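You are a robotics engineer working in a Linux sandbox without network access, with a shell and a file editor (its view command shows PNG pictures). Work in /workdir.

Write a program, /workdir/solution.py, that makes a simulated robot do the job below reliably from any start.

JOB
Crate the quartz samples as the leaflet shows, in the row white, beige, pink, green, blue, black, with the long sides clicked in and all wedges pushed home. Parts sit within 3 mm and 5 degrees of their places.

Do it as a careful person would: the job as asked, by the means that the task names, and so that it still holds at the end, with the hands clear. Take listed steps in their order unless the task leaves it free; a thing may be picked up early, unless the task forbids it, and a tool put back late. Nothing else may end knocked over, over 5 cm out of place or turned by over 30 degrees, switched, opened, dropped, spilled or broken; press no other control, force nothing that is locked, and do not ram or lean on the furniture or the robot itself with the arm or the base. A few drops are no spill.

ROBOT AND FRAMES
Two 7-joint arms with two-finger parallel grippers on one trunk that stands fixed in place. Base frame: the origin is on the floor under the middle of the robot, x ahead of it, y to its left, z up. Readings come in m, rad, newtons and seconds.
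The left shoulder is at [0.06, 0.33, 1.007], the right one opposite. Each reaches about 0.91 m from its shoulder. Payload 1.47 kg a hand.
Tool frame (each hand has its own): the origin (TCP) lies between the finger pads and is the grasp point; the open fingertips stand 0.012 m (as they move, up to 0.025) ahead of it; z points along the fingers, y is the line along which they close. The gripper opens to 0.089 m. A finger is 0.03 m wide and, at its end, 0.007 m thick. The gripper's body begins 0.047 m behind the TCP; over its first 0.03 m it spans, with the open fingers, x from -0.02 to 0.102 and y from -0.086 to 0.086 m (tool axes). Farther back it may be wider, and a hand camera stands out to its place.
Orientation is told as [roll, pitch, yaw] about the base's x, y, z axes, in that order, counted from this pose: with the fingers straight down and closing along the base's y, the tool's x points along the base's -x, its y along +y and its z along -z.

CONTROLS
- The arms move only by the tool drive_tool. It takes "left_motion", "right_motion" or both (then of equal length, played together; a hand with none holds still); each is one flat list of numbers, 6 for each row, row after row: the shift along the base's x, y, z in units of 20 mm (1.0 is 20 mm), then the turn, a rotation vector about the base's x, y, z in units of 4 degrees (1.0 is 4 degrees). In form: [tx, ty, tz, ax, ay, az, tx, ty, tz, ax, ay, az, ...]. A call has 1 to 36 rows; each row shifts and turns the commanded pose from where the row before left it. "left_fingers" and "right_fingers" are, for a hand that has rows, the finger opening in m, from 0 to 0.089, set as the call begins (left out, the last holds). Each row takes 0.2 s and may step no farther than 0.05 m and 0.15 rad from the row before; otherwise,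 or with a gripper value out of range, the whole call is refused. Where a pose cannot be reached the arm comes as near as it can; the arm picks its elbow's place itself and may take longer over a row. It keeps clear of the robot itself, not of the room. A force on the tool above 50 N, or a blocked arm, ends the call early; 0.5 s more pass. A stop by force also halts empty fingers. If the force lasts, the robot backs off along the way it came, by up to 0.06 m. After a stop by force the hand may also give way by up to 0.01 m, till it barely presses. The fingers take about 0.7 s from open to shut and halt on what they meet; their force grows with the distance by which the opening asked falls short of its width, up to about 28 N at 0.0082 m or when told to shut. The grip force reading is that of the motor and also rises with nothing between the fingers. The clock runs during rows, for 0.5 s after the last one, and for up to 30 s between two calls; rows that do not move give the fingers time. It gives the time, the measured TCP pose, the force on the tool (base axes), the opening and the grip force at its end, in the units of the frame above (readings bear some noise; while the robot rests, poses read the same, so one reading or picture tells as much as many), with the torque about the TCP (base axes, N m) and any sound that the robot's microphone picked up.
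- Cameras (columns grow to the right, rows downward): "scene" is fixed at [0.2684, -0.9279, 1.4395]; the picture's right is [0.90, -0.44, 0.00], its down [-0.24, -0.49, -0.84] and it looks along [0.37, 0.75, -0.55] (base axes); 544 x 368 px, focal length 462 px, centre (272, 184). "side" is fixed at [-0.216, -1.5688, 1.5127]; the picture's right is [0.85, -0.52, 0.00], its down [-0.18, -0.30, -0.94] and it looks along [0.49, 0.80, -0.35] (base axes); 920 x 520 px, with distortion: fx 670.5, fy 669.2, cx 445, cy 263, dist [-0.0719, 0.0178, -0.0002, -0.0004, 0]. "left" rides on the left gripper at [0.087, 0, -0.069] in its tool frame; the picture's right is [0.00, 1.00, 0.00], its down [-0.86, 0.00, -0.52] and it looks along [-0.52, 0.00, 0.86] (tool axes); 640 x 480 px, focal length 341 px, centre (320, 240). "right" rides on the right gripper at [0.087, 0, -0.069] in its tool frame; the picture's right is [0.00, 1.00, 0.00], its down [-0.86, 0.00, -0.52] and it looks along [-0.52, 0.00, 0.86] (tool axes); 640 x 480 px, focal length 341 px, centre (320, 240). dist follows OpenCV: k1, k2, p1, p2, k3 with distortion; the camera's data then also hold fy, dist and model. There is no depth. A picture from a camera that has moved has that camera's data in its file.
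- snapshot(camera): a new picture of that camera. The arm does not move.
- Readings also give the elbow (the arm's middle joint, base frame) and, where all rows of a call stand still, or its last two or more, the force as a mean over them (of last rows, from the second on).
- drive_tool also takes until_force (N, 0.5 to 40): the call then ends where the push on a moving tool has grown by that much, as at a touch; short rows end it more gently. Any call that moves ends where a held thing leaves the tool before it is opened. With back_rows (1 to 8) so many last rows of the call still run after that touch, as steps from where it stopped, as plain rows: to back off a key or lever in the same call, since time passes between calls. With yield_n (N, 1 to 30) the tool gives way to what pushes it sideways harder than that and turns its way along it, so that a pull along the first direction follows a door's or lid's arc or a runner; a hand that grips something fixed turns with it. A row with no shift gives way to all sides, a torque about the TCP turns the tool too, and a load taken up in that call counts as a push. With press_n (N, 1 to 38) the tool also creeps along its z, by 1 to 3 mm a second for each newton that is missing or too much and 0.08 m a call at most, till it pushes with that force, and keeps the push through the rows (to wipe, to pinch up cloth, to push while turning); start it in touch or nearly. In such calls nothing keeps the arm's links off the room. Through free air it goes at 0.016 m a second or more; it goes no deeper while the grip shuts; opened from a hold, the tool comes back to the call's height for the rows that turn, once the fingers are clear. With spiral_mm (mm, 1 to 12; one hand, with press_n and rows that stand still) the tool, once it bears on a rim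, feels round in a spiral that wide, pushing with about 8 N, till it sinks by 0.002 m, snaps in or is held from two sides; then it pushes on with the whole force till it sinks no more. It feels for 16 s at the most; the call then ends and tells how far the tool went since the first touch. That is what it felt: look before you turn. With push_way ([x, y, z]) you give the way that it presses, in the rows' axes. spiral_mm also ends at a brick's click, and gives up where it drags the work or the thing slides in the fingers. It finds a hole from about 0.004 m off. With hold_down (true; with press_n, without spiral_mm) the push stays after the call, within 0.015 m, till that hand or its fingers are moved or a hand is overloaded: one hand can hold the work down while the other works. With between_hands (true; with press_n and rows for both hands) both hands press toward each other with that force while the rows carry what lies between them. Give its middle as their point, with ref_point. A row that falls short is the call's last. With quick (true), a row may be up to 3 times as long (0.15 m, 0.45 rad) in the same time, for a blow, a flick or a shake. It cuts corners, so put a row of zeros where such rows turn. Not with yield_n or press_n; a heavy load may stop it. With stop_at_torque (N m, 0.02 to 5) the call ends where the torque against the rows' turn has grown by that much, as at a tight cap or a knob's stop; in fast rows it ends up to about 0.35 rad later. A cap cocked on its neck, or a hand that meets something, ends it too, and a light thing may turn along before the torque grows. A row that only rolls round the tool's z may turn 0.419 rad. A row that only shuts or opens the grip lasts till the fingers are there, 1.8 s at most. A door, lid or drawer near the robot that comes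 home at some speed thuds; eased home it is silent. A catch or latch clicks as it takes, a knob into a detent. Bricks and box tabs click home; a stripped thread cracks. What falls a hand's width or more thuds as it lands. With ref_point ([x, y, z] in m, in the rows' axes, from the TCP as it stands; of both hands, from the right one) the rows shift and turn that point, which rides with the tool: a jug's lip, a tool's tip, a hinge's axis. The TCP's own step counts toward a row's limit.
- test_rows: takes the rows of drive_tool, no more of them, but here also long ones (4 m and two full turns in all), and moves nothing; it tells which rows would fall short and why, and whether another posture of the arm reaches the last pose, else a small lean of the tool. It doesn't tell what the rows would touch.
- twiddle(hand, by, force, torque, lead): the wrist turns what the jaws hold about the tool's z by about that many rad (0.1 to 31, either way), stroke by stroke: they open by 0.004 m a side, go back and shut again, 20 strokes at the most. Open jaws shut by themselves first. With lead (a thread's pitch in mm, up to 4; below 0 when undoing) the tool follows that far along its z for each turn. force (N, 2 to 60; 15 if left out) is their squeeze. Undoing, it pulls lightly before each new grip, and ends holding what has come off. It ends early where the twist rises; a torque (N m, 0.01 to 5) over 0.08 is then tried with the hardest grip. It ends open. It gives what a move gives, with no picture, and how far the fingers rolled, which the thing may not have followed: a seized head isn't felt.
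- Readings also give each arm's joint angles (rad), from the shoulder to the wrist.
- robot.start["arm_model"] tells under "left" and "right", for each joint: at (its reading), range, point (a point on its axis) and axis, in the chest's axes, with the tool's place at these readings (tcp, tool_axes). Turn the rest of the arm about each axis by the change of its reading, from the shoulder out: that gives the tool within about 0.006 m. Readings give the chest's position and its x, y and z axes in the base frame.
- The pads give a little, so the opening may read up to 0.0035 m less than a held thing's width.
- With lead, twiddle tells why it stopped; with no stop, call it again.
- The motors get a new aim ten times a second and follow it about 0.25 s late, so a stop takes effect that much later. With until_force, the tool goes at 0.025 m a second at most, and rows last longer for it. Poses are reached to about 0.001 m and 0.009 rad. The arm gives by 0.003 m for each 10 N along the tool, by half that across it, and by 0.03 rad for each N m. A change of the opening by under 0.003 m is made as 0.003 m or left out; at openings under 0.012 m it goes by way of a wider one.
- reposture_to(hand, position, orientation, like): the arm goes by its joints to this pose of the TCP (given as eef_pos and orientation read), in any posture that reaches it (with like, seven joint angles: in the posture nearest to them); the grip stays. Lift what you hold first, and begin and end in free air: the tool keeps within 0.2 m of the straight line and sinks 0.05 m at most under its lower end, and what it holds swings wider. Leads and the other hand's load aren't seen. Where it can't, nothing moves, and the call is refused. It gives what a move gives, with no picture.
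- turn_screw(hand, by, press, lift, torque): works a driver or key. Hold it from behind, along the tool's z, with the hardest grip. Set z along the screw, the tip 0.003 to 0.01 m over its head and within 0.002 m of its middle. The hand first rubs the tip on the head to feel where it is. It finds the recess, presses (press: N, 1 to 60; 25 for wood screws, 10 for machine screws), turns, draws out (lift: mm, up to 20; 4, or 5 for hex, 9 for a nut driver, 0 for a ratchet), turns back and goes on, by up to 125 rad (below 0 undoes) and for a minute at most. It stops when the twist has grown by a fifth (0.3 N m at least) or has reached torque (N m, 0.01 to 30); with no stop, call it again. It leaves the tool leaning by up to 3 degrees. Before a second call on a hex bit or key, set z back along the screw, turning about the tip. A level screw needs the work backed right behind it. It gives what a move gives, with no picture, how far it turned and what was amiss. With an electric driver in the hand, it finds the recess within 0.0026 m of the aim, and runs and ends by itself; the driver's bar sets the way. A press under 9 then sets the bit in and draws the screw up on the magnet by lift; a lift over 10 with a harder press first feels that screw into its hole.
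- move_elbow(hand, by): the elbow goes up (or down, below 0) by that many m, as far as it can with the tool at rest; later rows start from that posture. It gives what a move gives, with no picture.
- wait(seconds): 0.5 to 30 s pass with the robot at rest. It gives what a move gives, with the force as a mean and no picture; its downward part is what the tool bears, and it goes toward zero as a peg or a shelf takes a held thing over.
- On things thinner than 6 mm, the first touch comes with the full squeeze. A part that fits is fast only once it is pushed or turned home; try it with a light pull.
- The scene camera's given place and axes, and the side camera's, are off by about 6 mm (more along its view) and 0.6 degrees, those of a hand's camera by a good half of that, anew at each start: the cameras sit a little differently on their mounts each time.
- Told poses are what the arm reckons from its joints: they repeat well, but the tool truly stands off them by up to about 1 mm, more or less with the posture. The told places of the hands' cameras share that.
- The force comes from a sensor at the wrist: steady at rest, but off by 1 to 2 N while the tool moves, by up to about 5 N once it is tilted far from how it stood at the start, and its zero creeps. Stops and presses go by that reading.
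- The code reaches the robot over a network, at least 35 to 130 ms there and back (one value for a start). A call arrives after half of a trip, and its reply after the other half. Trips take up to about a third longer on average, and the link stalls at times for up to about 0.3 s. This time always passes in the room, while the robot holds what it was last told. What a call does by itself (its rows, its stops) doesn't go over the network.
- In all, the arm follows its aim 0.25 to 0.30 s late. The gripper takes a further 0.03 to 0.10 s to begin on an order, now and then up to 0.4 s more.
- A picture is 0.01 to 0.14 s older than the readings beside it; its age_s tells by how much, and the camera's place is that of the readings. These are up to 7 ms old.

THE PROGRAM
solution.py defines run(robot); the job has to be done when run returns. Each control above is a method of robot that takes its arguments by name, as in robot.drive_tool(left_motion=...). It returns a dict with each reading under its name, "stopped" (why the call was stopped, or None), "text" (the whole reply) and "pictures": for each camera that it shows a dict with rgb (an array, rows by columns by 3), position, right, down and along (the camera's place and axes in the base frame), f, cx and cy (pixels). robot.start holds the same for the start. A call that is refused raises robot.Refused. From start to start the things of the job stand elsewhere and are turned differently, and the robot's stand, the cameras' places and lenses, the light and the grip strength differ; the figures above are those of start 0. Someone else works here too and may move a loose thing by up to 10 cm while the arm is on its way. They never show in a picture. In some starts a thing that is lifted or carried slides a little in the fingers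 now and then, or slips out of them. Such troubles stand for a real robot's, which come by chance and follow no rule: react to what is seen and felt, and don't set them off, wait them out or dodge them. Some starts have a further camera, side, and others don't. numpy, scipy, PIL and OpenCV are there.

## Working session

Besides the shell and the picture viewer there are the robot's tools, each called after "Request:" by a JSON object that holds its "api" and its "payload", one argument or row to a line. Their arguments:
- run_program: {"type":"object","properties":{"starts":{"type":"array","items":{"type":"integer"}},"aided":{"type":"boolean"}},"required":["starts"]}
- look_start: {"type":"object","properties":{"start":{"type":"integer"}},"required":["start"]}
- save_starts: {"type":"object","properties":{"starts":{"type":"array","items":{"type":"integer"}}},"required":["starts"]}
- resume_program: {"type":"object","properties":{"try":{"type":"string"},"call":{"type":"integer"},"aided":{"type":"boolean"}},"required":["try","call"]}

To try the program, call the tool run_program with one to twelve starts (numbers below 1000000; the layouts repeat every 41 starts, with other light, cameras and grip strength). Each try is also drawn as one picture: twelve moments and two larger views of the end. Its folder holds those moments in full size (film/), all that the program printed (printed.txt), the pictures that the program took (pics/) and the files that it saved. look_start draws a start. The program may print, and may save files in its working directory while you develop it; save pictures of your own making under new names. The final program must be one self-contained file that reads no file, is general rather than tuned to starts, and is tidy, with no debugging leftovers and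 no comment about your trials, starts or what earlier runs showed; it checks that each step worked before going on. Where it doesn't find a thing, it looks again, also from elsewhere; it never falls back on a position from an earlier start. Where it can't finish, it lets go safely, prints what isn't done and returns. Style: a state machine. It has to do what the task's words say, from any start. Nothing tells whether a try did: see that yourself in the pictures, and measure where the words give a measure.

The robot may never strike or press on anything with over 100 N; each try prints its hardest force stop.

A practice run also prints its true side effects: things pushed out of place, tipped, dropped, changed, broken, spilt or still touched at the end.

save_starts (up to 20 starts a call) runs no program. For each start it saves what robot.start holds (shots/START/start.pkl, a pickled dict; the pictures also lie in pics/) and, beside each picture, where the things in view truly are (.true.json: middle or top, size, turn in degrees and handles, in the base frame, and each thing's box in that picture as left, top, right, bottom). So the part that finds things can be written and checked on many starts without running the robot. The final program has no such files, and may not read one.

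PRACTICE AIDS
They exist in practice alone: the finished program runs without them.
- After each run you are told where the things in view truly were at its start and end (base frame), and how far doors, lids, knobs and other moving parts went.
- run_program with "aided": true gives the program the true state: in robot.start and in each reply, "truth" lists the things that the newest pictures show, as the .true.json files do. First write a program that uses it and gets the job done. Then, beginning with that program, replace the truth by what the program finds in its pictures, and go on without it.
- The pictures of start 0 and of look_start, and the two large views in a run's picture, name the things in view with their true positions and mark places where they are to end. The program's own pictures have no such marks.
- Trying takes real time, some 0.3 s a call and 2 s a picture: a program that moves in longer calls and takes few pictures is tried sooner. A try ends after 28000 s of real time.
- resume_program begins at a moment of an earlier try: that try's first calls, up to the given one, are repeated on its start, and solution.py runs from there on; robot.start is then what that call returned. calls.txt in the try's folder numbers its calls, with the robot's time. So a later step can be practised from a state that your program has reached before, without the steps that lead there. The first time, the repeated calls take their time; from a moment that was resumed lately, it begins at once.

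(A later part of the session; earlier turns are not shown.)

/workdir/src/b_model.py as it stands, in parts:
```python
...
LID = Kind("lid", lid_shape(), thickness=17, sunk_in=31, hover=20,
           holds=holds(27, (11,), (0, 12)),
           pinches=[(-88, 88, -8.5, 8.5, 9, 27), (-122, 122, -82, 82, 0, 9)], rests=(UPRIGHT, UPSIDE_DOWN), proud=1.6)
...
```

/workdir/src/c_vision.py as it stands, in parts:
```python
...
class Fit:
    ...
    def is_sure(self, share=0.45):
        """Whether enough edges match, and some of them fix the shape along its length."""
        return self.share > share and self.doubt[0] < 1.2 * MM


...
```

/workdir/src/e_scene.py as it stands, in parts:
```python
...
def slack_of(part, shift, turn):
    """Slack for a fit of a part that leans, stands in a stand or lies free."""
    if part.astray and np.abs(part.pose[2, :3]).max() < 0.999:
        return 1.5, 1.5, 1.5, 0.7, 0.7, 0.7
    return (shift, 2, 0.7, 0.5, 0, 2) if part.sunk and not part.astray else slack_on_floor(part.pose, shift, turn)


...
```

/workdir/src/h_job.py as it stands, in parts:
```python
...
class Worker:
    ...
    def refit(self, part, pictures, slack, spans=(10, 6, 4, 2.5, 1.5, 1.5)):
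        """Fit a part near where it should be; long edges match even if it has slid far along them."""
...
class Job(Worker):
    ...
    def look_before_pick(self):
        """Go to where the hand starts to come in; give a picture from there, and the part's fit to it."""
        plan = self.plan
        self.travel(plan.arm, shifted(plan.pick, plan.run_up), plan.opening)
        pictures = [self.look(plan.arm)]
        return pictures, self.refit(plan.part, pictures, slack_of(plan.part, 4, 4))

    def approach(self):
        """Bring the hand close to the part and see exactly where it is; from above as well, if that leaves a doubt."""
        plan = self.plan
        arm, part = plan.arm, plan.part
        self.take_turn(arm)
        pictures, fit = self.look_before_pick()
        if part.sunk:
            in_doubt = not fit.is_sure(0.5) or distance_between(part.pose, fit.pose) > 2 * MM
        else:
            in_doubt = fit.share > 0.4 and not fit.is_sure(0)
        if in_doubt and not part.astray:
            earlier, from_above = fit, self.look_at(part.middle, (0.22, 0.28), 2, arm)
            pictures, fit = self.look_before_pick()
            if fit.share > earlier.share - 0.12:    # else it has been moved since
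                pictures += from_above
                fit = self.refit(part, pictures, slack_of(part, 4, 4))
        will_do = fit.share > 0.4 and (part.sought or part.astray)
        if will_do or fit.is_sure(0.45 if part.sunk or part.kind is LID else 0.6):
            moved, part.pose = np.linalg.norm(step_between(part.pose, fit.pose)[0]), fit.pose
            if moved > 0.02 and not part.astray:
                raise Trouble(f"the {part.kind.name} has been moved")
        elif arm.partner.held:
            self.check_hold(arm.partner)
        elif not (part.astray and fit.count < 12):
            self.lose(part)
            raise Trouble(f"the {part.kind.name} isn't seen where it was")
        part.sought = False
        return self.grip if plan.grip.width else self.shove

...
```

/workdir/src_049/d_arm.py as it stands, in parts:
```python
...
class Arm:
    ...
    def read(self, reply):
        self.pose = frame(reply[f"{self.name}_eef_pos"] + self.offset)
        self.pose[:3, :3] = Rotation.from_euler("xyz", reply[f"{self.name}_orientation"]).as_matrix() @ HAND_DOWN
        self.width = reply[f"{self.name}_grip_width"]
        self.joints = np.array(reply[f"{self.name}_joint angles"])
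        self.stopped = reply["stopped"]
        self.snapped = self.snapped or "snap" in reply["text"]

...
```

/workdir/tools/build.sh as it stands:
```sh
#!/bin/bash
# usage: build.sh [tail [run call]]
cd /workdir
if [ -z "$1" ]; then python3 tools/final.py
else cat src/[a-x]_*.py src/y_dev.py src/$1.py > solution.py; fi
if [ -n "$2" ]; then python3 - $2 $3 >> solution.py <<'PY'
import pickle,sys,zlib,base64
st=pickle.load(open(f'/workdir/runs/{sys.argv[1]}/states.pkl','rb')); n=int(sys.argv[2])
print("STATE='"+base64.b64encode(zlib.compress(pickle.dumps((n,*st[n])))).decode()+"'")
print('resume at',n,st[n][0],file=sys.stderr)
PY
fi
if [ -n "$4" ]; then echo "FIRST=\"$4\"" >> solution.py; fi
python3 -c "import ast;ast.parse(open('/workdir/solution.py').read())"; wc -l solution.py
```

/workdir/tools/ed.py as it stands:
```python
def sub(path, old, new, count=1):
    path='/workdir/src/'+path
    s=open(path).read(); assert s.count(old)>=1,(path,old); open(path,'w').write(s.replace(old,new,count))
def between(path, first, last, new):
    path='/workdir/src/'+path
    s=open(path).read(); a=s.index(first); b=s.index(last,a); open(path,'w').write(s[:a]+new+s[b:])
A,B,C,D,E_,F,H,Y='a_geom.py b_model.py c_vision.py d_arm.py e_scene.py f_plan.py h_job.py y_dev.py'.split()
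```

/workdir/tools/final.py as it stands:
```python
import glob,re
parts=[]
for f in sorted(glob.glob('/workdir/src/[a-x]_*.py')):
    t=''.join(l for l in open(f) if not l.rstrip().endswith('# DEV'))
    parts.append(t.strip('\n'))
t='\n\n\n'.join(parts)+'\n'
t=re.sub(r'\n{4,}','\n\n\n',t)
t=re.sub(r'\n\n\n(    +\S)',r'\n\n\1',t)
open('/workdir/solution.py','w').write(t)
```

```bash
cd /workdir; cat src/d_arm.py; cat runs/051_start565/printed.txt | head -80
```

```text
# --------------------------------------------------------------------------
# An arm
# --------------------------------------------------------------------------

class Arm:
    """Moves one arm and keeps its latest readings."""

    def __init__(self, robot, name):
        self.robot, self.name = robot, name
        self.side = 1 if name == "left" else -1
        chest = np.array(robot.start["chest axes"]).T
        self.shoulder = robot.start["chest position"] + chest @ robot.start["arm_model"][name]["point"][0]
        self.mount = np.eye(4)     # correction to its camera's told pose
        self.bias = np.zeros(3)    # correction to its camera's told positions
        self.offset = np.zeros(3)  # correction to its tool's
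        self.parking = tool_pose([0.55, self.side * 0.56, 1.07, 0, -0.05, np.pi + self.side * 0.4])
        self.partner = None
        self.held, self.grasp, self.held_width = None, None, 0
        self.fell_short, self.snapped = False, False
        self.read(robot.start)

    def read(self, reply):
        self.pose = frame(reply[f"{self.name}_eef_pos"] + self.offset)
        self.pose[:3, :3] = Rotation.from_euler("xyz", reply[f"{self.name}_orientation"]).as_matrix() @ HAND_DOWN
        self.width = reply[f"{self.name}_grip_width"]
        self.joints = np.array(reply[f"{self.name}_joint angles"])
        self.stopped = reply["stopped"]
        self.snapped = self.snapped or "snap" in reply["text"]

    def call(self, control, **arguments):
        """Make a move; its reply holds the readings of both arms."""
        reply = getattr(self.robot, control)(**arguments)
        self.read(reply)
        self.partner.read(reply)

    def shift_readings(self, shift):
        self.offset, self.pose = self.offset + shift, shifted(self.pose, shift)

    def agree_with(self, picture):
        """The tool's readings stand a little off its camera's: draw them together."""
        self.shift_readings(0.3 * (picture.told[:3, 3] + self.bias - (self.pose @ CAMERA_IN_TOOL)[:3, 3]))

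    def play(self, rows, fingers=None, **options):
        """Run rows of shifts and turns; tell whether they ran to their end."""
        rows = np.array(rows) / np.repeat([0.02, 4 * DEG], 3)
        if fingers is not None:
            options[f"{self.name}_fingers"] = float(np.clip(fingers, 0, WIDE_OPEN))
        for first in range(0, len(rows), 36):
            self.call("drive_tool", **{f"{self.name}_motion": rows[first:first + 36].ravel().tolist()}, **options)
            if self.stopped:
                return False
        return True

    def follow(self, poses, pace=0.04, rest=0, **options):
        """Go through poses in straight steps."""
        rows = []
        for start, end in itertools.pairwise([self.pose, *poses]):
            shift, turn = step_between(start, end)
            count = int(max(np.linalg.norm(shift), 0.29 * np.linalg.norm(turn)) / pace) + 1
            rows += [np.r_[shift, turn] / count] * count
        return self.play(rows + [np.zeros(6)] * rest, **options)

    def rest(self, rows=2, **options):
        return self.play(np.zeros((rows, 6)), **options)

    def nudge(self, shift, **options):
        return self.follow([shifted(self.pose, shift)], **options)

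    def reposture(self, goal):
        """Go to a pose by the joints, in the posture that leaves them the most room."""
        orientation = Rotation.from_matrix(goal[:3, :3] @ HAND_DOWN).as_euler("xyz")
        self.call("reposture_to", hand=self.name, position=(goal[:3, 3] - self.offset).tolist(),
                  orientation=orientation.tolist(), like=EASY_POSTURE.tolist())

    def raise_elbow(self):
        """An elbow that has drifted sideways would swing the shoulder round to its stop."""
        if abs(self.joints[2]) > 30 * DEG:
            self.call("move_elbow", hand=self.name, by=0.15)

    def is_twisted(self):
        """Whether the joints have drifted from the posture that the plans count on."""
        return abs(self.joints[2]) > 70 * DEG or abs(self.side * self.joints[6] - self.roll(self.pose)) > np.pi

    def has_dropped(self):
        return self.width < self.held_width - 4 * MM

    def held_pose(self):
        return self.pose @ inverse(self.grasp)

    def is_at(self, goal, within=4 * MM):
        shift, turn = step_between(self.pose, goal)
        return np.linalg.norm(shift) < within and np.linalg.norm(turn) < 10 * within

    def stretch(self, pose):
        """Distance from the shoulder to the wrist that a tool pose asks for."""
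        axis = pose[:3, 2]
        way = pose[:3, 3] - WRIST_BEHIND * axis - self.shoulder
        along = way @ axis
        return math.hypot(math.sqrt(max(way @ way - along ** 2, 0)) - WRIST_ASIDE, along)

    def bearing(self, pose):
        way = pose[:3, 3] - WRIST_BEHIND * pose[:3, 2] - self.shoulder
        return math.atan2(way[1], way[0])

    def coordinates(self, pose):
        """Position, lean and heading; the heading is unwrapped as the last joint turns."""
        x, y, z = pose[:3, 2]
        lean = np.array([y, -x, 0]) * math.atan2(math.hypot(x, y), -z) / max(math.hypot(x, y), 1e-9)
        heading = yaw_of(frame(rotvec=-lean)[:3, :3] @ pose[:3, :3] @ HAND_DOWN)
        bearing = self.bearing(pose)
        return np.r_[pose[:3, 3], lean[:2], bearing + (heading - bearing) % (2 * np.pi)]

    def roll(self, pose):
        """Turn of the last joint from the middle of its range."""
        return self.coordinates(pose)[5] - self.bearing(pose) - np.pi

    def bend(self, pose):
        """Angle between the forearm and the hand, with the elbow up; a straight wrist makes the arm swing."""
        way = pose[:3, 3] - WRIST_BEHIND * pose[:3, 2] - self.shoulder
        dip = np.interp(np.linalg.norm(way), *FOREARM_DIP) - math.asin(unit(way)[2])
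        return math.acos(pose[:3, 2] @ np.r_[math.cos(dip) * unit(way[:2]), -math.sin(dip)])

    def reaches(self, pose, stretch=FULL_STRETCH):
        return (0.27 < self.stretch(pose) < stretch and pose[0, 3] > 0.24 and self.side * pose[1, 3] > -0.3
                and pose[2, 2] < -math.cos(FULL_LEAN) and abs(self.roll(pose)) < FULL_ROLL)

    def limbs(self, pose):
        """Boxes for the wrist and the forearm at a tool pose."""
        wrist = pose[:3, 3] - WRIST_BEHIND * pose[:3, 2]
        back = unit(self.shoulder + 0.1 * UP - wrist)
        aside = unit(np.array([-back[1], back[0], 0]))
        axes = np.array([back, aside, np.cross(back, aside)]).T
        return Boxes(np.array([wrist + 0.03 * back, wrist + 0.2 * back]), np.array([axes, axes]),
                     np.array([(0.08, 0.09, 0.055), (0.12, 0.06, 0.05)]))

    def boxes(self, pose=None, hand=None):
        pose = self.pose if pose is None else pose
        hand = hand_boxes(self.width) if hand is None else hand
        return Boxes.joined([hand.at(pose), self.limbs(pose)])


def tool_pose(coordinates):
    pose = frame(coordinates[:3], (coordinates[3], coordinates[4], 0)) @ frame(rotvec=(0, 0, coordinates[5]))
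    pose[:3, :3] = pose[:3, :3] @ HAND_DOWN
    return pose


# --------------------------------------------------------------------------
# Routes
# --------------------------------------------------------------------------

class Router:
    """Finds a way between two tool poses that is in reach and clear of things."""
    SCALE = np.array([1, 1, 1, 0.25, 0.25, 0.15])
    MARGIN = 0.016
    random = np.random.default_rng(0)

    def __init__(self, arm, hand, obstacles, start, goal):
        self.arm, self.hand, self.obstacles = arm, hand, obstacles
        self.ends = [arm.coordinates(start), arm.coordinates(goal)]
        self.end_gaps = [self.gap(start), self.gap(goal)]
        self.stretch = max(FULL_STRETCH, arm.stretch(start), arm.stretch(goal)) + 0.5 * MM
        self.roll = max(FULL_ROLL, abs(arm.roll(start)), abs(arm.roll(goal))) + 3 * DEG

    def gap(self, pose):
        return self.arm.boxes(pose, self.hand).clearance(self.obstacles, 0.04)

    def distance(self, a, b):
        return np.linalg.norm((a - b) * self.SCALE, axis=-1)

    def room(self, point):
        """Clearance beyond what is asked for here; less is asked close to either end."""
        pose = tool_pose(point)
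        if (not 0.25 < self.arm.stretch(pose) < self.stretch or point[0] < 0.22
                or abs(point[5] - self.arm.bearing(pose) - np.pi) > self.roll):
            return -1
        asked = min(gap - 0.5 * MM + 0.2 * max(self.distance(point, end) - 0.025, 0)
                    for gap, end in zip(self.end_gaps, self.ends))
        return self.gap(pose) - min(asked, self.MARGIN)

    def advance(self, a, b):
        """The share of the straight way from a to b that is free."""
        length, done, ahead = max(self.distance(a, b), 1e-9), 0.0, 0.0
        while done < 1:
            room = self.room(a + ahead * (b - a))
            if room < 0:
                break
            done, ahead = ahead, min(1.0, ahead + max(0.8 * room, 0.005) / length)
        return done

    def is_free(self, way):
        return all(self.advance(a, b) == 1 for a, b in itertools.pairwise(way))

    def over_the_top(self):
        start, goal = self.ends
        for height in max(start[2], goal[2]) + np.array([0, 0.025, 0.05, 0.08, 0.11, 0.15]):
            way = [start, np.r_[start[:2], height, start[3:]], np.r_[goal[:2], height, goal[3:]], goal]
            if self.is_free(way):
                return way
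        return None

    def grow_trees(self, rounds):
        """Two random trees, one from each end, that grow till they meet."""
        trees = [[(end, None)] for end in self.ends]

        def extend(tree, target):
            nearest = int(self.distance(np.array([point for point, _ in tree]), target).argmin())
            origin = tree[nearest][0]
            share = self.advance(origin, target)
            if share < 1 and share * self.distance(origin, target) < 0.01:
                return 0
            tree.append((origin + (share if share == 1 else 0.85 * share) * (target - origin), nearest))
            return share

        def branch(tree, index=-1):
            point, parent = tree[index]
            return [point] + ([] if parent is None else branch(tree, parent))

        for turn in range(rounds):
            own, other = trees[turn % 2], trees[1 - turn % 2]
            target = own[self.random.integers(len(own))][0] + self.random.uniform(0.2, 1) * (
                self.random.normal((-0.02, 0, 0.07, 0, -0.1, 0), (0.07, 0.09, 0.05, 0.15, 0.15, 0.2)))
            if np.hypot(*target[3:5]) < 65 * DEG and extend(own, target) and extend(other, own[-1][0]) == 1:
                return branch(trees[0])[::-1] + branch(trees[1])[1:]
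        return None

    def shortened(self, way):
        short, index = [way[0]], 0
        while index < len(way) - 1:
            farther = range(len(way) - 1, index + 1, -1)
            index = next((k for k in farther if self.is_free([way[index], way[k]])), index + 1)
            short.append(way[index])
        return short

    def find(self, rounds=400):
        """Tool poses 0.2 s apart, slower near things and at corners; None if there is no way."""
        way = self.ends if self.is_free(self.ends) else self.over_the_top() or self.grow_trees(rounds)
        if way is None:
            return None
        poses = []
        for a, b in itertools.pairwise(self.shortened(way)):
            length = max(np.linalg.norm((b - a)[:3]), 0.29 * (np.linalg.norm((b - a)[3:5]) + abs((b - a)[5])), 1e-9)
            done, pace = 0.0, 0.004
            while done < length:
                gap = self.gap(tool_pose(a + done / length * (b - a)))
                pace = min(np.clip(1.3 * gap, 0.01, 0.038), pace + 0.012, 0.012 + 0.5 * (length - done))
                done = min(length, done + pace)
                poses.append(tool_pose(a + done / length * (b - a)))
            poses.append(poses[-1])
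        return poses

Trouble in approach: the batten isn't seen where it was
   ^ 41
Trouble in approach: the batten isn't seen where it was
   ^ 62
Trouble in approach: the batten isn't seen where it was
   ^ 80
Trouble in approach: the batten isn't seen where it was
   ^ 100
Trouble in carry: stopped on the way: stopped in row 13 (left hand): the held thing left the tool; the commanded pose is now the m
   ^ 463
STOCK wedge True 0 [517.  398.2 755. ] [ 0.    1.   -0.03]
== #481 HAND fetch wedge fetch-astray w10: left tilt21 lean-90 tw0 x41 z5 open34 cost5.8
== #494 near left wedge fetch-astray w18: right tilt8 lean0 tw0 x-9 z28 open42 cost0.5
The samples are crated.
```

```bash
cd /workdir; cp -r src src_051; python3 - <<'EOF'
exec(open('/workdir/tools/ed.py').read())
sub(H,'''        pictures, fit = self.look_before_pick()
        if part.sunk:
''','''        pictures, fit = self.look_before_pick()
        enough = 0.45 if part.sunk or part.kind is LID else 0.6
        if part.sunk:
''')
sub(H,'''            in_doubt = fit.share > 0.4 and not fit.is_sure(0)
''','''            in_doubt = fit.share > 0.3 and not fit.is_sure(enough)
''')
sub(H,'''                fit = self.refit(part, pictures, slack_of(part, 4, 4))
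        will_do''','''                fit, enough = self.refit(part, pictures, slack_of(part, 4, 4)), min(enough, 0.5)
        will_do''')
sub(H,'''        if will_do or fit.is_sure(0.45 if part.sunk or part.kind is LID else 0.6):''','''        if will_do or fit.is_sure(enough):''')
EOF
diff -r src src_051; tools/build.sh z_run
```

```text
diff -r src/h_job.py src_051/h_job.py
303d302
<         enough = 0.45 if part.sunk or part.kind is LID else 0.6
307c306
<             in_doubt = fit.share > 0.3 and not fit.is_sure(enough)
---
>             in_doubt = fit.share > 0.4 and not fit.is_sure(0)
313c312
<                 fit, enough = self.refit(part, pictures, slack_of(part, 4, 4)), min(enough, 0.5)
---
>                 fit = self.refit(part, pictures, slack_of(part, 4, 4))
315c314
<         if will_do or fit.is_sure(enough):
---
>         if will_do or fit.is_sure(0.45 if part.sunk or part.kind is LID else 0.6):
2723 solution.py
```

Request:
{"api": "run_program", "payload": {
  "starts": [565]
}}

```text
start 565: the program ran to its end; ended at 1197 s after 479 calls; force stops 0; side effects: none; picture: runs/054_start565/film.png
truly, at the start (base frame, m): notched comb middle [0.5, 0.02, 0.766], turned -90.0 degrees; short crate end middle [0.562, 0.33, 0.798], turned 0.0 degrees; padded batten middle [0.689, 0.208, 0.747], turned -9.0 degrees; notched comb middle [0.544, 0.02, 0.766], turned -90.0 degrees; short crate end middle [0.738, 0.33, 0.798], turned 0.0 degrees; padded batten middle [0.825, 0.041, 0.747], turned -83.0 degrees; white quartz sample middle [0.675, -0.195, 0.786], turned -90.0 degrees; beige quartz sample middle [0.525, -0.195, 0.786], turned -90.0 degrees; pink quartz sample middle [0.775, -0.195, 0.786], turned -90.0 degrees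; green quartz sample middle [0.575, -0.195, 0.786], turned -90.0 degrees; blue quartz sample middle [0.725, -0.195, 0.786], turned -90.0 degrees; black quartz sample middle [0.625, -0.195, 0.786], turned -90.0 degrees; slotted crate lid middle [0.649, -0.408, 0.753], turned -13.0 degrees; red crate wedge middle [0.637, 0.515, 0.75], turned -114.0 degrees; red crate wedge middle [0.465, 0.119, 0.75], turned 178.0 degrees; red crate wedge middle [0.52, 0.184, 0.75], turned -101.0 degrees
truly, at the end (base frame, m): notched comb middle [0.648, 0.02, 0.785], turned 90.0 degrees; short crate end middle [0.674, 0.125, 0.828], turned 0.0 degrees; padded batten middle [0.701, 0.02, 0.872], turned -89.0 degrees; notched comb middle [0.701, 0.021, 0.785], turned 90.0 degrees; short crate end middle [0.675, -0.084, 0.828], turned 0.0 degrees; padded batten middle [0.649, 0.02, 0.872], turned 91.0 degrees; white quartz sample middle [0.674, 0.103, 0.824], turned -180.0 degrees; beige quartz sample middle [0.675, 0.07, 0.824], turned 0.0 degrees; pink quartz sample middle [0.675, 0.036, 0.824], turned -180.0 degrees; green quartz sample middle [0.676, 0.004, 0.824], turned -180.0 degrees; blue quartz sample middle [0.676, -0.029, 0.824], turned -180.0 degrees; black quartz sample middle [0.676, -0.063, 0.824], turned -180.0 degrees; slotted crate lid middle [0.674, 0.021, 0.894], turned 91.0 degrees; red crate wedge middle [0.621, -0.035, 0.899], turned -90.0 degrees; red crate wedge middle [0.729, -0.034, 0.899], turned 90.0 degrees; red crate wedge middle [0.62, 0.076, 0.899], turned -90.0 degrees
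Trouble in carry: stopped on the way: stopped in row 9 (left hand): the held thing left the tool; the commanded pose is now the me
   ^ 289
The samples are crated.
```

```bash
cd /workdir; tools/build.sh; cp -r src src_055; grep -n -i -E "DEV|debug|open\(|pickle|truth|globals|traceback|import " solution.py; python3 -m pyflakes solution.py 2>&1 | head; awk 'length>120' solution.py | wc -l; sed -n 1,40p solution.py
```

```text
2601 solution.py
10:import contextlib
11:import functools
12:import itertools
13:import math
14:from dataclasses import dataclass, replace
16:import cv2
17:import numpy as np
18:from scipy.optimize import least_squares, linear_sum_assignment
19:from scipy.spatial.transform import Rotation
601:    doubt: np.ndarray      # standard deviations of the six freedoms
python3.13: No module named pyflakes
0
"""Crate six quartz samples as the leaflet shows.

The leaflet's order is: two combs, six samples, two long sides, two ends, two
battens, the lid, four wedges.  Every part is found by fitting its edges to the
hand cameras' pictures, taken by a grasp that the arm can reach at both ends of
the trip, checked in the hand, felt into its seat and checked there.

Poses are 4 x 4 matrices in metres; the tables of shapes and places are in mm.
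"""
import contextlib
import functools
import itertools
import math
from dataclasses import dataclass, replace

import cv2
import numpy as np
from scipy.optimize import least_squares, linear_sum_assignment
from scipy.spatial.transform import Rotation

MM = 0.001
DEG = np.pi / 180
UP = np.array([0.0, 0.0, 1.0])


# --------------------------------------------------------------------------
# Poses and boxes
# --------------------------------------------------------------------------

def frame(position=(0, 0, 0), rotvec=(0, 0, 0)):
    pose = np.eye(4)
    pose[:3, :3] = cv2.Rodrigues(np.array(rotvec, float))[0]
    pose[:3, 3] = position
    return pose


def spot(x, y, z, yaw=0):
    """An upright pose from millimetres and degrees."""
    return frame(np.array([x, y, z]) * MM, (0, 0, yaw * DEG))
```

Request:
{"api": "run_program", "payload": {
  "starts": [621,634,647,659,668,676]
}}

```text
start 621: the program ran to its end; ended at 1042 s after 428 calls; force stops 0; side effects: none; picture: runs/055_start621/film.png
truly, at the start (base frame, m): notched comb middle [0.45, 0.12, 0.766], turned -90.0 degrees; short crate end middle [0.512, 0.43, 0.798], turned 0.0 degrees; padded batten middle [0.657, 0.377, 0.747], turned -1.0 degrees; notched comb middle [0.494, 0.12, 0.766], turned -90.0 degrees; short crate end middle [0.688, 0.43, 0.798], turned 0.0 degrees; padded batten middle [0.749, 0.23, 0.747], turned 80.0 degrees; white quartz sample middle [0.625, -0.095, 0.786], turned -90.0 degrees; beige quartz sample middle [0.475, -0.095, 0.786], turned -90.0 degrees; pink quartz sample middle [0.725, -0.095, 0.786], turned -90.0 degrees; green quartz sample middle [0.525, -0.095, 0.786], turned -90.0 degrees; blue quartz sample middle [0.675, -0.095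, 0.786], turned -90.0 degrees; black quartz sample middle [0.575, -0.095, 0.786], turned -90.0 degrees; slotted crate lid middle [0.618, -0.326, 0.753], turned 72.0 degrees; red crate wedge middle [0.497, 0.299, 0.75], turned -47.0 degrees; red crate wedge middle [0.444, 0.356, 0.75], turned 1.0 degrees; red crate wedge middle [0.523, 0.582, 0.75], turned 73.0 degrees
truly, at the end (base frame, m): notched comb middle [0.599, 0.121, 0.785], turned -90.0 degrees; short crate end middle [0.626, 0.225, 0.828], turned 0.0 degrees; padded batten middle [0.652, 0.121, 0.872], turned 90.0 degrees; notched comb middle [0.651, 0.12, 0.785], turned -90.0 degrees; short crate end middle [0.625, 0.016, 0.828], turned 0.0 degrees; padded batten middle [0.599, 0.12, 0.872], turned 90.0 degrees; white quartz sample middle [0.626, 0.203, 0.824], turned 0.0 degrees; beige quartz sample middle [0.626, 0.17, 0.824], turned 0.0 degrees; pink quartz sample middle [0.625, 0.137, 0.824], turned 179.0 degrees; green quartz sample middle [0.625, 0.104, 0.824], turned 0.0 degrees; blue quartz sample middle [0.625, 0.071, 0.824], turned 180.0 degrees; black quartz sample middle [0.625, 0.039, 0.824], turned 0.0 degrees; slotted crate lid middle [0.625, 0.121, 0.894], turned 90.0 degrees; red crate wedge middle [0.571, 0.176, 0.899], turned -90.0 degrees; red crate wedge middle [0.679, 0.176, 0.899], turned 90.0 degrees; red crate wedge middle [0.679, 0.066, 0.899], turned 91.0 degrees
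Trouble in grip: the fingers didn't shut on the lid
The samples are crated.

start 634: the program ran to its end; ended at 1010 s after 416 calls; force stops 0; side effects: none; picture: runs/055_start634/film.png
truly, at the start (base frame, m): notched comb middle [0.5, -0.031, 0.766], turned -89.0 degrees; short crate end middle [0.562, 0.28, 0.798], turned 0.0 degrees; padded batten middle [0.876, 0.055, 0.747], turned -32.0 degrees; notched comb middle [0.544, -0.03, 0.766], turned -90.0 degrees; short crate end middle [0.738, 0.28, 0.798], turned 0.0 degrees; padded batten middle [0.631, 0.21, 0.747], turned 3.0 degrees; white quartz sample middle [0.675, -0.245, 0.786], turned -90.0 degrees; beige quartz sample middle [0.525, -0.245, 0.786], turned -90.0 degrees; pink quartz sample middle [0.775, -0.245, 0.786], turned -90.0 degrees; green quartz sample middle [0.575, -0.245, 0.786], turned -90.0 degrees; blue quartz sample middle [0.725, -0.245, 0.786], turned -90.0 degrees; black quartz sample middle [0.625, -0.245, 0.786], turned -90.0 degrees; slotted crate lid middle [0.646, -0.499, 0.753], turned -9.0 degrees; red crate wedge middle [0.662, 0.158, 0.75], turned -115.0 degrees; red crate wedge middle [0.741, 0.158, 0.75], turned -89.0 degrees; red crate wedge middle [0.576, 0.152, 0.75], turned 128.0 degrees
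truly, at the end (base frame, m): notched comb middle [0.649, -0.03, 0.785], turned -90.0 degrees; short crate end middle [0.674, 0.075, 0.828], turned 0.0 degrees; padded batten middle [0.649, -0.03, 0.872], turned 90.0 degrees; notched comb middle [0.7, -0.03, 0.785], turned -90.0 degrees; short crate end middle [0.675, -0.134, 0.828], turned 0.0 degrees; padded batten middle [0.701, -0.03, 0.872], turned -90.0 degrees; white quartz sample middle [0.675, 0.053, 0.824], turned 180.0 degrees; beige quartz sample middle [0.676, 0.02, 0.824], turned 180.0 degrees; pink quartz sample middle [0.675, -0.014, 0.824], turned 180.0 degrees; green quartz sample middle [0.675, -0.046, 0.824], turned 180.0 degrees; blue quartz sample middle [0.675, -0.079, 0.824], turned -180.0 degrees; black quartz sample middle [0.675, -0.112, 0.824], turned 0.0 degrees; slotted crate lid middle [0.674, -0.029, 0.894], turned 90.0 degrees; red crate wedge middle [0.621, 0.026, 0.899], turned -90.0 degrees; red crate wedge middle [0.621, -0.085, 0.899], turned -90.0 degrees; red crate wedge middle [0.729, -0.084, 0.899], turned 90.0 degrees
The samples are crated.

start 647: the program ran to its end; ended at 1150 s after 467 calls; force stops 0; side effects: none; picture: runs/055_start647/film.png
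truly, at the start (base frame, m): notched comb middle [0.5, 0.02, 0.766], turned -90.0 degrees; short crate end middle [0.562, 0.33, 0.798], turned 0.0 degrees; padded batten middle [0.689, 0.208, 0.747], turned -9.0 degrees; notched comb middle [0.544, 0.02, 0.766], turned -90.0 degrees; short crate end middle [0.738, 0.33, 0.798], turned 0.0 degrees; padded batten middle [0.825, 0.041, 0.747], turned -83.0 degrees; white quartz sample middle [0.675, -0.195, 0.786], turned -90.0 degrees; beige quartz sample middle [0.525, -0.195, 0.786], turned -90.0 degrees; pink quartz sample middle [0.775, -0.195, 0.786], turned -90.0 degrees; green quartz sample middle [0.575, -0.195, 0.786], turned -90.0 degrees; blue quartz sample middle [0.725, -0.195, 0.786], turned -90.0 degrees; black quartz sample middle [0.625, -0.195, 0.786], turned -90.0 degrees; slotted crate lid middle [0.649, -0.408, 0.753], turned -13.0 degrees; red crate wedge middle [0.637, 0.515, 0.75], turned -114.0 degrees; red crate wedge middle [0.465, 0.119, 0.75], turned 178.0 degrees; red crate wedge middle [0.52, 0.184, 0.75], turned -101.0 degrees
truly, at the end (base frame, m): notched comb middle [0.649, 0.02, 0.785], turned 90.0 degrees; short crate end middle [0.675, 0.125, 0.828], turned 0.0 degrees; padded batten middle [0.649, 0.02, 0.872], turned -90.0 degrees; notched comb middle [0.701, 0.02, 0.785], turned 90.0 degrees; short crate end middle [0.675, -0.084, 0.828], turned 0.0 degrees; padded batten middle [0.701, 0.02, 0.872], turned -90.0 degrees; white quartz sample middle [0.676, 0.102, 0.824], turned -180.0 degrees; beige quartz sample middle [0.676, 0.069, 0.824], turned 0.0 degrees; pink quartz sample middle [0.676, 0.037, 0.824], turned 180.0 degrees; green quartz sample middle [0.675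, 0.004, 0.824], turned 180.0 degrees; blue quartz sample middle [0.676, -0.029, 0.824], turned 180.0 degrees; black quartz sample middle [0.675, -0.063, 0.824], turned 180.0 degrees; slotted crate lid middle [0.674, 0.021, 0.894], turned 90.0 degrees; red crate wedge middle [0.621, 0.075, 0.899], turned -90.0 degrees; red crate wedge middle [0.729, -0.034, 0.899], turned 90.0 degrees; red crate wedge middle [0.621, -0.035, 0.899], turned -90.0 degrees
Trouble in carry: stopped on the way: stopped in row 6 (left hand): the held thing left the tool; the commanded pose is now the measured one
The samples are crated.

start 659: the program ran to its end; ended at 1002 s after 406 calls; force stops 0; side effects: none; picture: runs/055_start659/film.png
truly, at the start (base frame, m): notched comb middle [0.45, 0.02, 0.766], turned -90.0 degrees; short crate end middle [0.512, 0.33, 0.798], turned 0.0 degrees; padded batten middle [0.787, 0.077, 0.747], turned -88.0 degrees; notched comb middle [0.494, 0.02, 0.766], turned -90.0 degrees; short crate end middle [0.688, 0.33, 0.798], turned 0.0 degrees; padded batten middle [0.644, 0.23, 0.747], turned -25.0 degrees; white quartz sample middle [0.625, -0.195, 0.786], turned -90.0 degrees; beige quartz sample middle [0.475, -0.195, 0.786], turned -90.0 degrees; pink quartz sample middle [0.725, -0.195, 0.786], turned -90.0 degrees; green quartz sample middle [0.525, -0.195, 0.786], turned -90.0 degrees; blue quartz sample middle [0.675, -0.195, 0.786], turned -90.0 degrees; black quartz sample middle [0.575, -0.195, 0.786], turned -90.0 degrees; slotted crate lid middle [0.597, -0.437, 0.753], turned 137.0 degrees; red crate wedge middle [0.494, 0.165, 0.75], turned 14.0 degrees; red crate wedge middle [0.417, -0.043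, 0.75], turned -9.0 degrees; red crate wedge middle [0.424, -0.137, 0.75], turned 170.0 degrees
truly, at the end (base frame, m): notched comb middle [0.599, 0.02, 0.785], turned -90.0 degrees; short crate end middle [0.625, 0.125, 0.828], turned 0.0 degrees; padded batten middle [0.652, 0.02, 0.872], turned -90.0 degrees; notched comb middle [0.651, 0.02, 0.785], turned 90.0 degrees; short crate end middle [0.625, -0.085, 0.828], turned 0.0 degrees; padded batten middle [0.599, 0.02, 0.872], turned 90.0 degrees; white quartz sample middle [0.625, 0.103, 0.824], turned -180.0 degrees; beige quartz sample middle [0.626, 0.07, 0.824], turned 0.0 degrees; pink quartz sample middle [0.627, 0.037, 0.824], turned -180.0 degrees; green quartz sample middle [0.625, 0.003, 0.824], turned 180.0 degrees; blue quartz sample middle [0.626, -0.029, 0.824], turned 0.0 degrees; black quartz sample middle [0.626, -0.062, 0.824], turned 1.0 degrees; slotted crate lid middle [0.625, 0.021, 0.894], turned -90.0 degrees; red crate wedge middle [0.571, -0.034, 0.899], turned -90.0 degrees; red crate wedge middle [0.679, 0.075, 0.899], turned 90.0 degrees; red crate wedge middle [0.571, 0.076, 0.899], turned -90.0 degrees
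Trouble in approach: the lid isn't seen where it was
The samples are crated.

start 668: the program ran to its end; ended at 731 s after 213 calls; force stops 0; side effects: none; picture: runs/055_start668/film.png
truly, at the start (base frame, m): notched comb middle [0.45, -0.03, 0.766], turned -90.0 degrees; short crate end middle [0.512, 0.28, 0.798], turned 0.0 degrees; padded batten middle [0.651, 0.236, 0.747], turned 0.0 degrees; notched comb middle [0.494, -0.03, 0.766], turned -90.0 degrees; short crate end middle [0.688, 0.28, 0.798], turned 0.0 degrees; padded batten middle [0.844, 0.078, 0.747], turned -66.0 degrees; white quartz sample middle [0.625, -0.245, 0.786], turned -90.0 degrees; beige quartz sample middle [0.475, -0.245, 0.786], turned -90.0 degrees; pink quartz sample middle [0.725, -0.245, 0.786], turned -90.0 degrees; green quartz sample middle [0.525, -0.245, 0.786], turned -90.0 degrees; blue quartz sample middle [0.675, -0.245, 0.786], turned -90.0 degrees; black quartz sample middle [0.575, -0.245, 0.786], turned -90.0 degrees; slotted crate lid middle [0.643, -0.427, 0.753], turned -166.0 degrees; red crate wedge middle [0.443, 0.171, 0.75], turned -2.0 degrees; red crate wedge middle [0.672, 0.406, 0.75], turned -85.0 degrees; red crate wedge middle [0.649, 0.148, 0.75], turned 83.0 degrees
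truly, at the end (base frame, m): notched comb middle [0.45, -0.03, 0.766], turned -90.0 degrees; short crate end middle [0.512, 0.28, 0.798], turned 0.0 degrees; padded batten middle [0.651, 0.236, 0.747], turned 0.0 degrees; notched comb middle [0.494, -0.03, 0.766], turned -90.0 degrees; short crate end middle [0.688, 0.28, 0.798], turned 0.0 degrees; padded batten middle [0.844, 0.078, 0.747], turned -66.0 degrees; white quartz sample middle [0.625, -0.245, 0.786], turned -90.0 degrees; beige quartz sample middle [0.475, -0.245, 0.786], turned -90.0 degrees; pink quartz sample middle [0.725, -0.245, 0.786], turned -90.0 degrees; green quartz sample middle [0.525, -0.245, 0.786], turned -90.0 degrees; blue quartz sample middle [0.675, -0.245, 0.786], turned -90.0 degrees; black quartz sample middle [0.575, -0.245, 0.786], turned -90.0 degrees; slotted crate lid middle [0.643, -0.427, 0.753], turned -166.0 degrees; red crate wedge middle [0.443, 0.171, 0.75], turned -2.0 degrees; red crate wedge middle [0.672, 0.406, 0.75], turned -85.0 degrees; red crate wedge middle [0.649, 0.148, 0.75], turned 83.0 degrees
Trouble in rescue: there is no way to take up the batten
Trouble in rescue: there is no way to take up the batten
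Trouble in rescue: there is no way to take up the batten
Trouble in rescue: there is no way to take up the batten
Trouble in rescue: there is no way to take up the batten
Trouble in rescue: there is no way to take up the batten
Not done: far comb, near comb, white sample, beige sample, pink sample, green sample, blue sample, black sample, far long side, near long side, right end, left end, far batten, near batten, lid, far right wedge, far left wedge, near right wedge, near left wedge.

start 676: the program ran to its end; ended at 1118 s after 449 calls; force stops 0; side effects: none; picture: runs/055_start676/film.png
truly, at the start (base frame, m): notched comb middle [0.45, 0.12, 0.766], turned -90.0 degrees; short crate end middle [0.512, 0.43, 0.798], turned 0.0 degrees; padded batten middle [0.667, 0.378, 0.747], turned -6.0 degrees; notched comb middle [0.494, 0.12, 0.766], turned -90.0 degrees; short crate end middle [0.688, 0.43, 0.798], turned 0.0 degrees; padded batten middle [0.641, 0.308, 0.747], turned 169.0 degrees; white quartz sample middle [0.625, -0.095, 0.786], turned -90.0 degrees; beige quartz sample middle [0.475, -0.095, 0.786], turned -90.0 degrees; pink quartz sample middle [0.725, -0.095, 0.786], turned -90.0 degrees; green quartz sample middle [0.525, -0.095, 0.786], turned -90.0 degrees; blue quartz sample middle [0.675, -0.095, 0.786], turned -90.0 degrees; black quartz sample middle [0.575, -0.095, 0.786], turned -90.0 degrees; slotted crate lid middle [0.592, -0.326, 0.753], turned 176.0 degrees; red crate wedge middle [0.441, 0.378, 0.75], turned 11.0 degrees; red crate wedge middle [0.795, 0.114, 0.75], turned 169.0 degrees; red crate wedge middle [0.456, 0.265, 0.75], turned -4.0 degrees
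truly, at the end (base frame, m): notched comb middle [0.599, 0.12, 0.785], turned -89.0 degrees; short crate end middle [0.625, 0.225, 0.828], turned 0.0 degrees; padded batten middle [0.651, 0.12, 0.872], turned 90.0 degrees; notched comb middle [0.651, 0.12, 0.785], turned -90.0 degrees; short crate end middle [0.626, 0.016, 0.828], turned 0.0 degrees; padded batten middle [0.599, 0.12, 0.872], turned 90.0 degrees; white quartz sample middle [0.626, 0.202, 0.824], turned 1.0 degrees; beige quartz sample middle [0.626, 0.169, 0.824], turned 1.0 degrees; pink quartz sample middle [0.625, 0.137, 0.824], turned -179.0 degrees; green quartz sample middle [0.626, 0.104, 0.824], turned 0.0 degrees; blue quartz sample middle [0.627, 0.07, 0.824], turned -179.0 degrees; black quartz sample middle [0.626, 0.037, 0.824], turned 1.0 degrees; slotted crate lid middle [0.626, 0.121, 0.894], turned -90.0 degrees; red crate wedge middle [0.679, 0.065, 0.899], turned 91.0 degrees; red crate wedge middle [0.679, 0.175, 0.899], turned 90.0 degrees; red crate wedge middle [0.571, 0.065, 0.899], turned -89.0 degrees
Trouble in grip: the fingers didn't shut on the wedge
The samples are crated.
```

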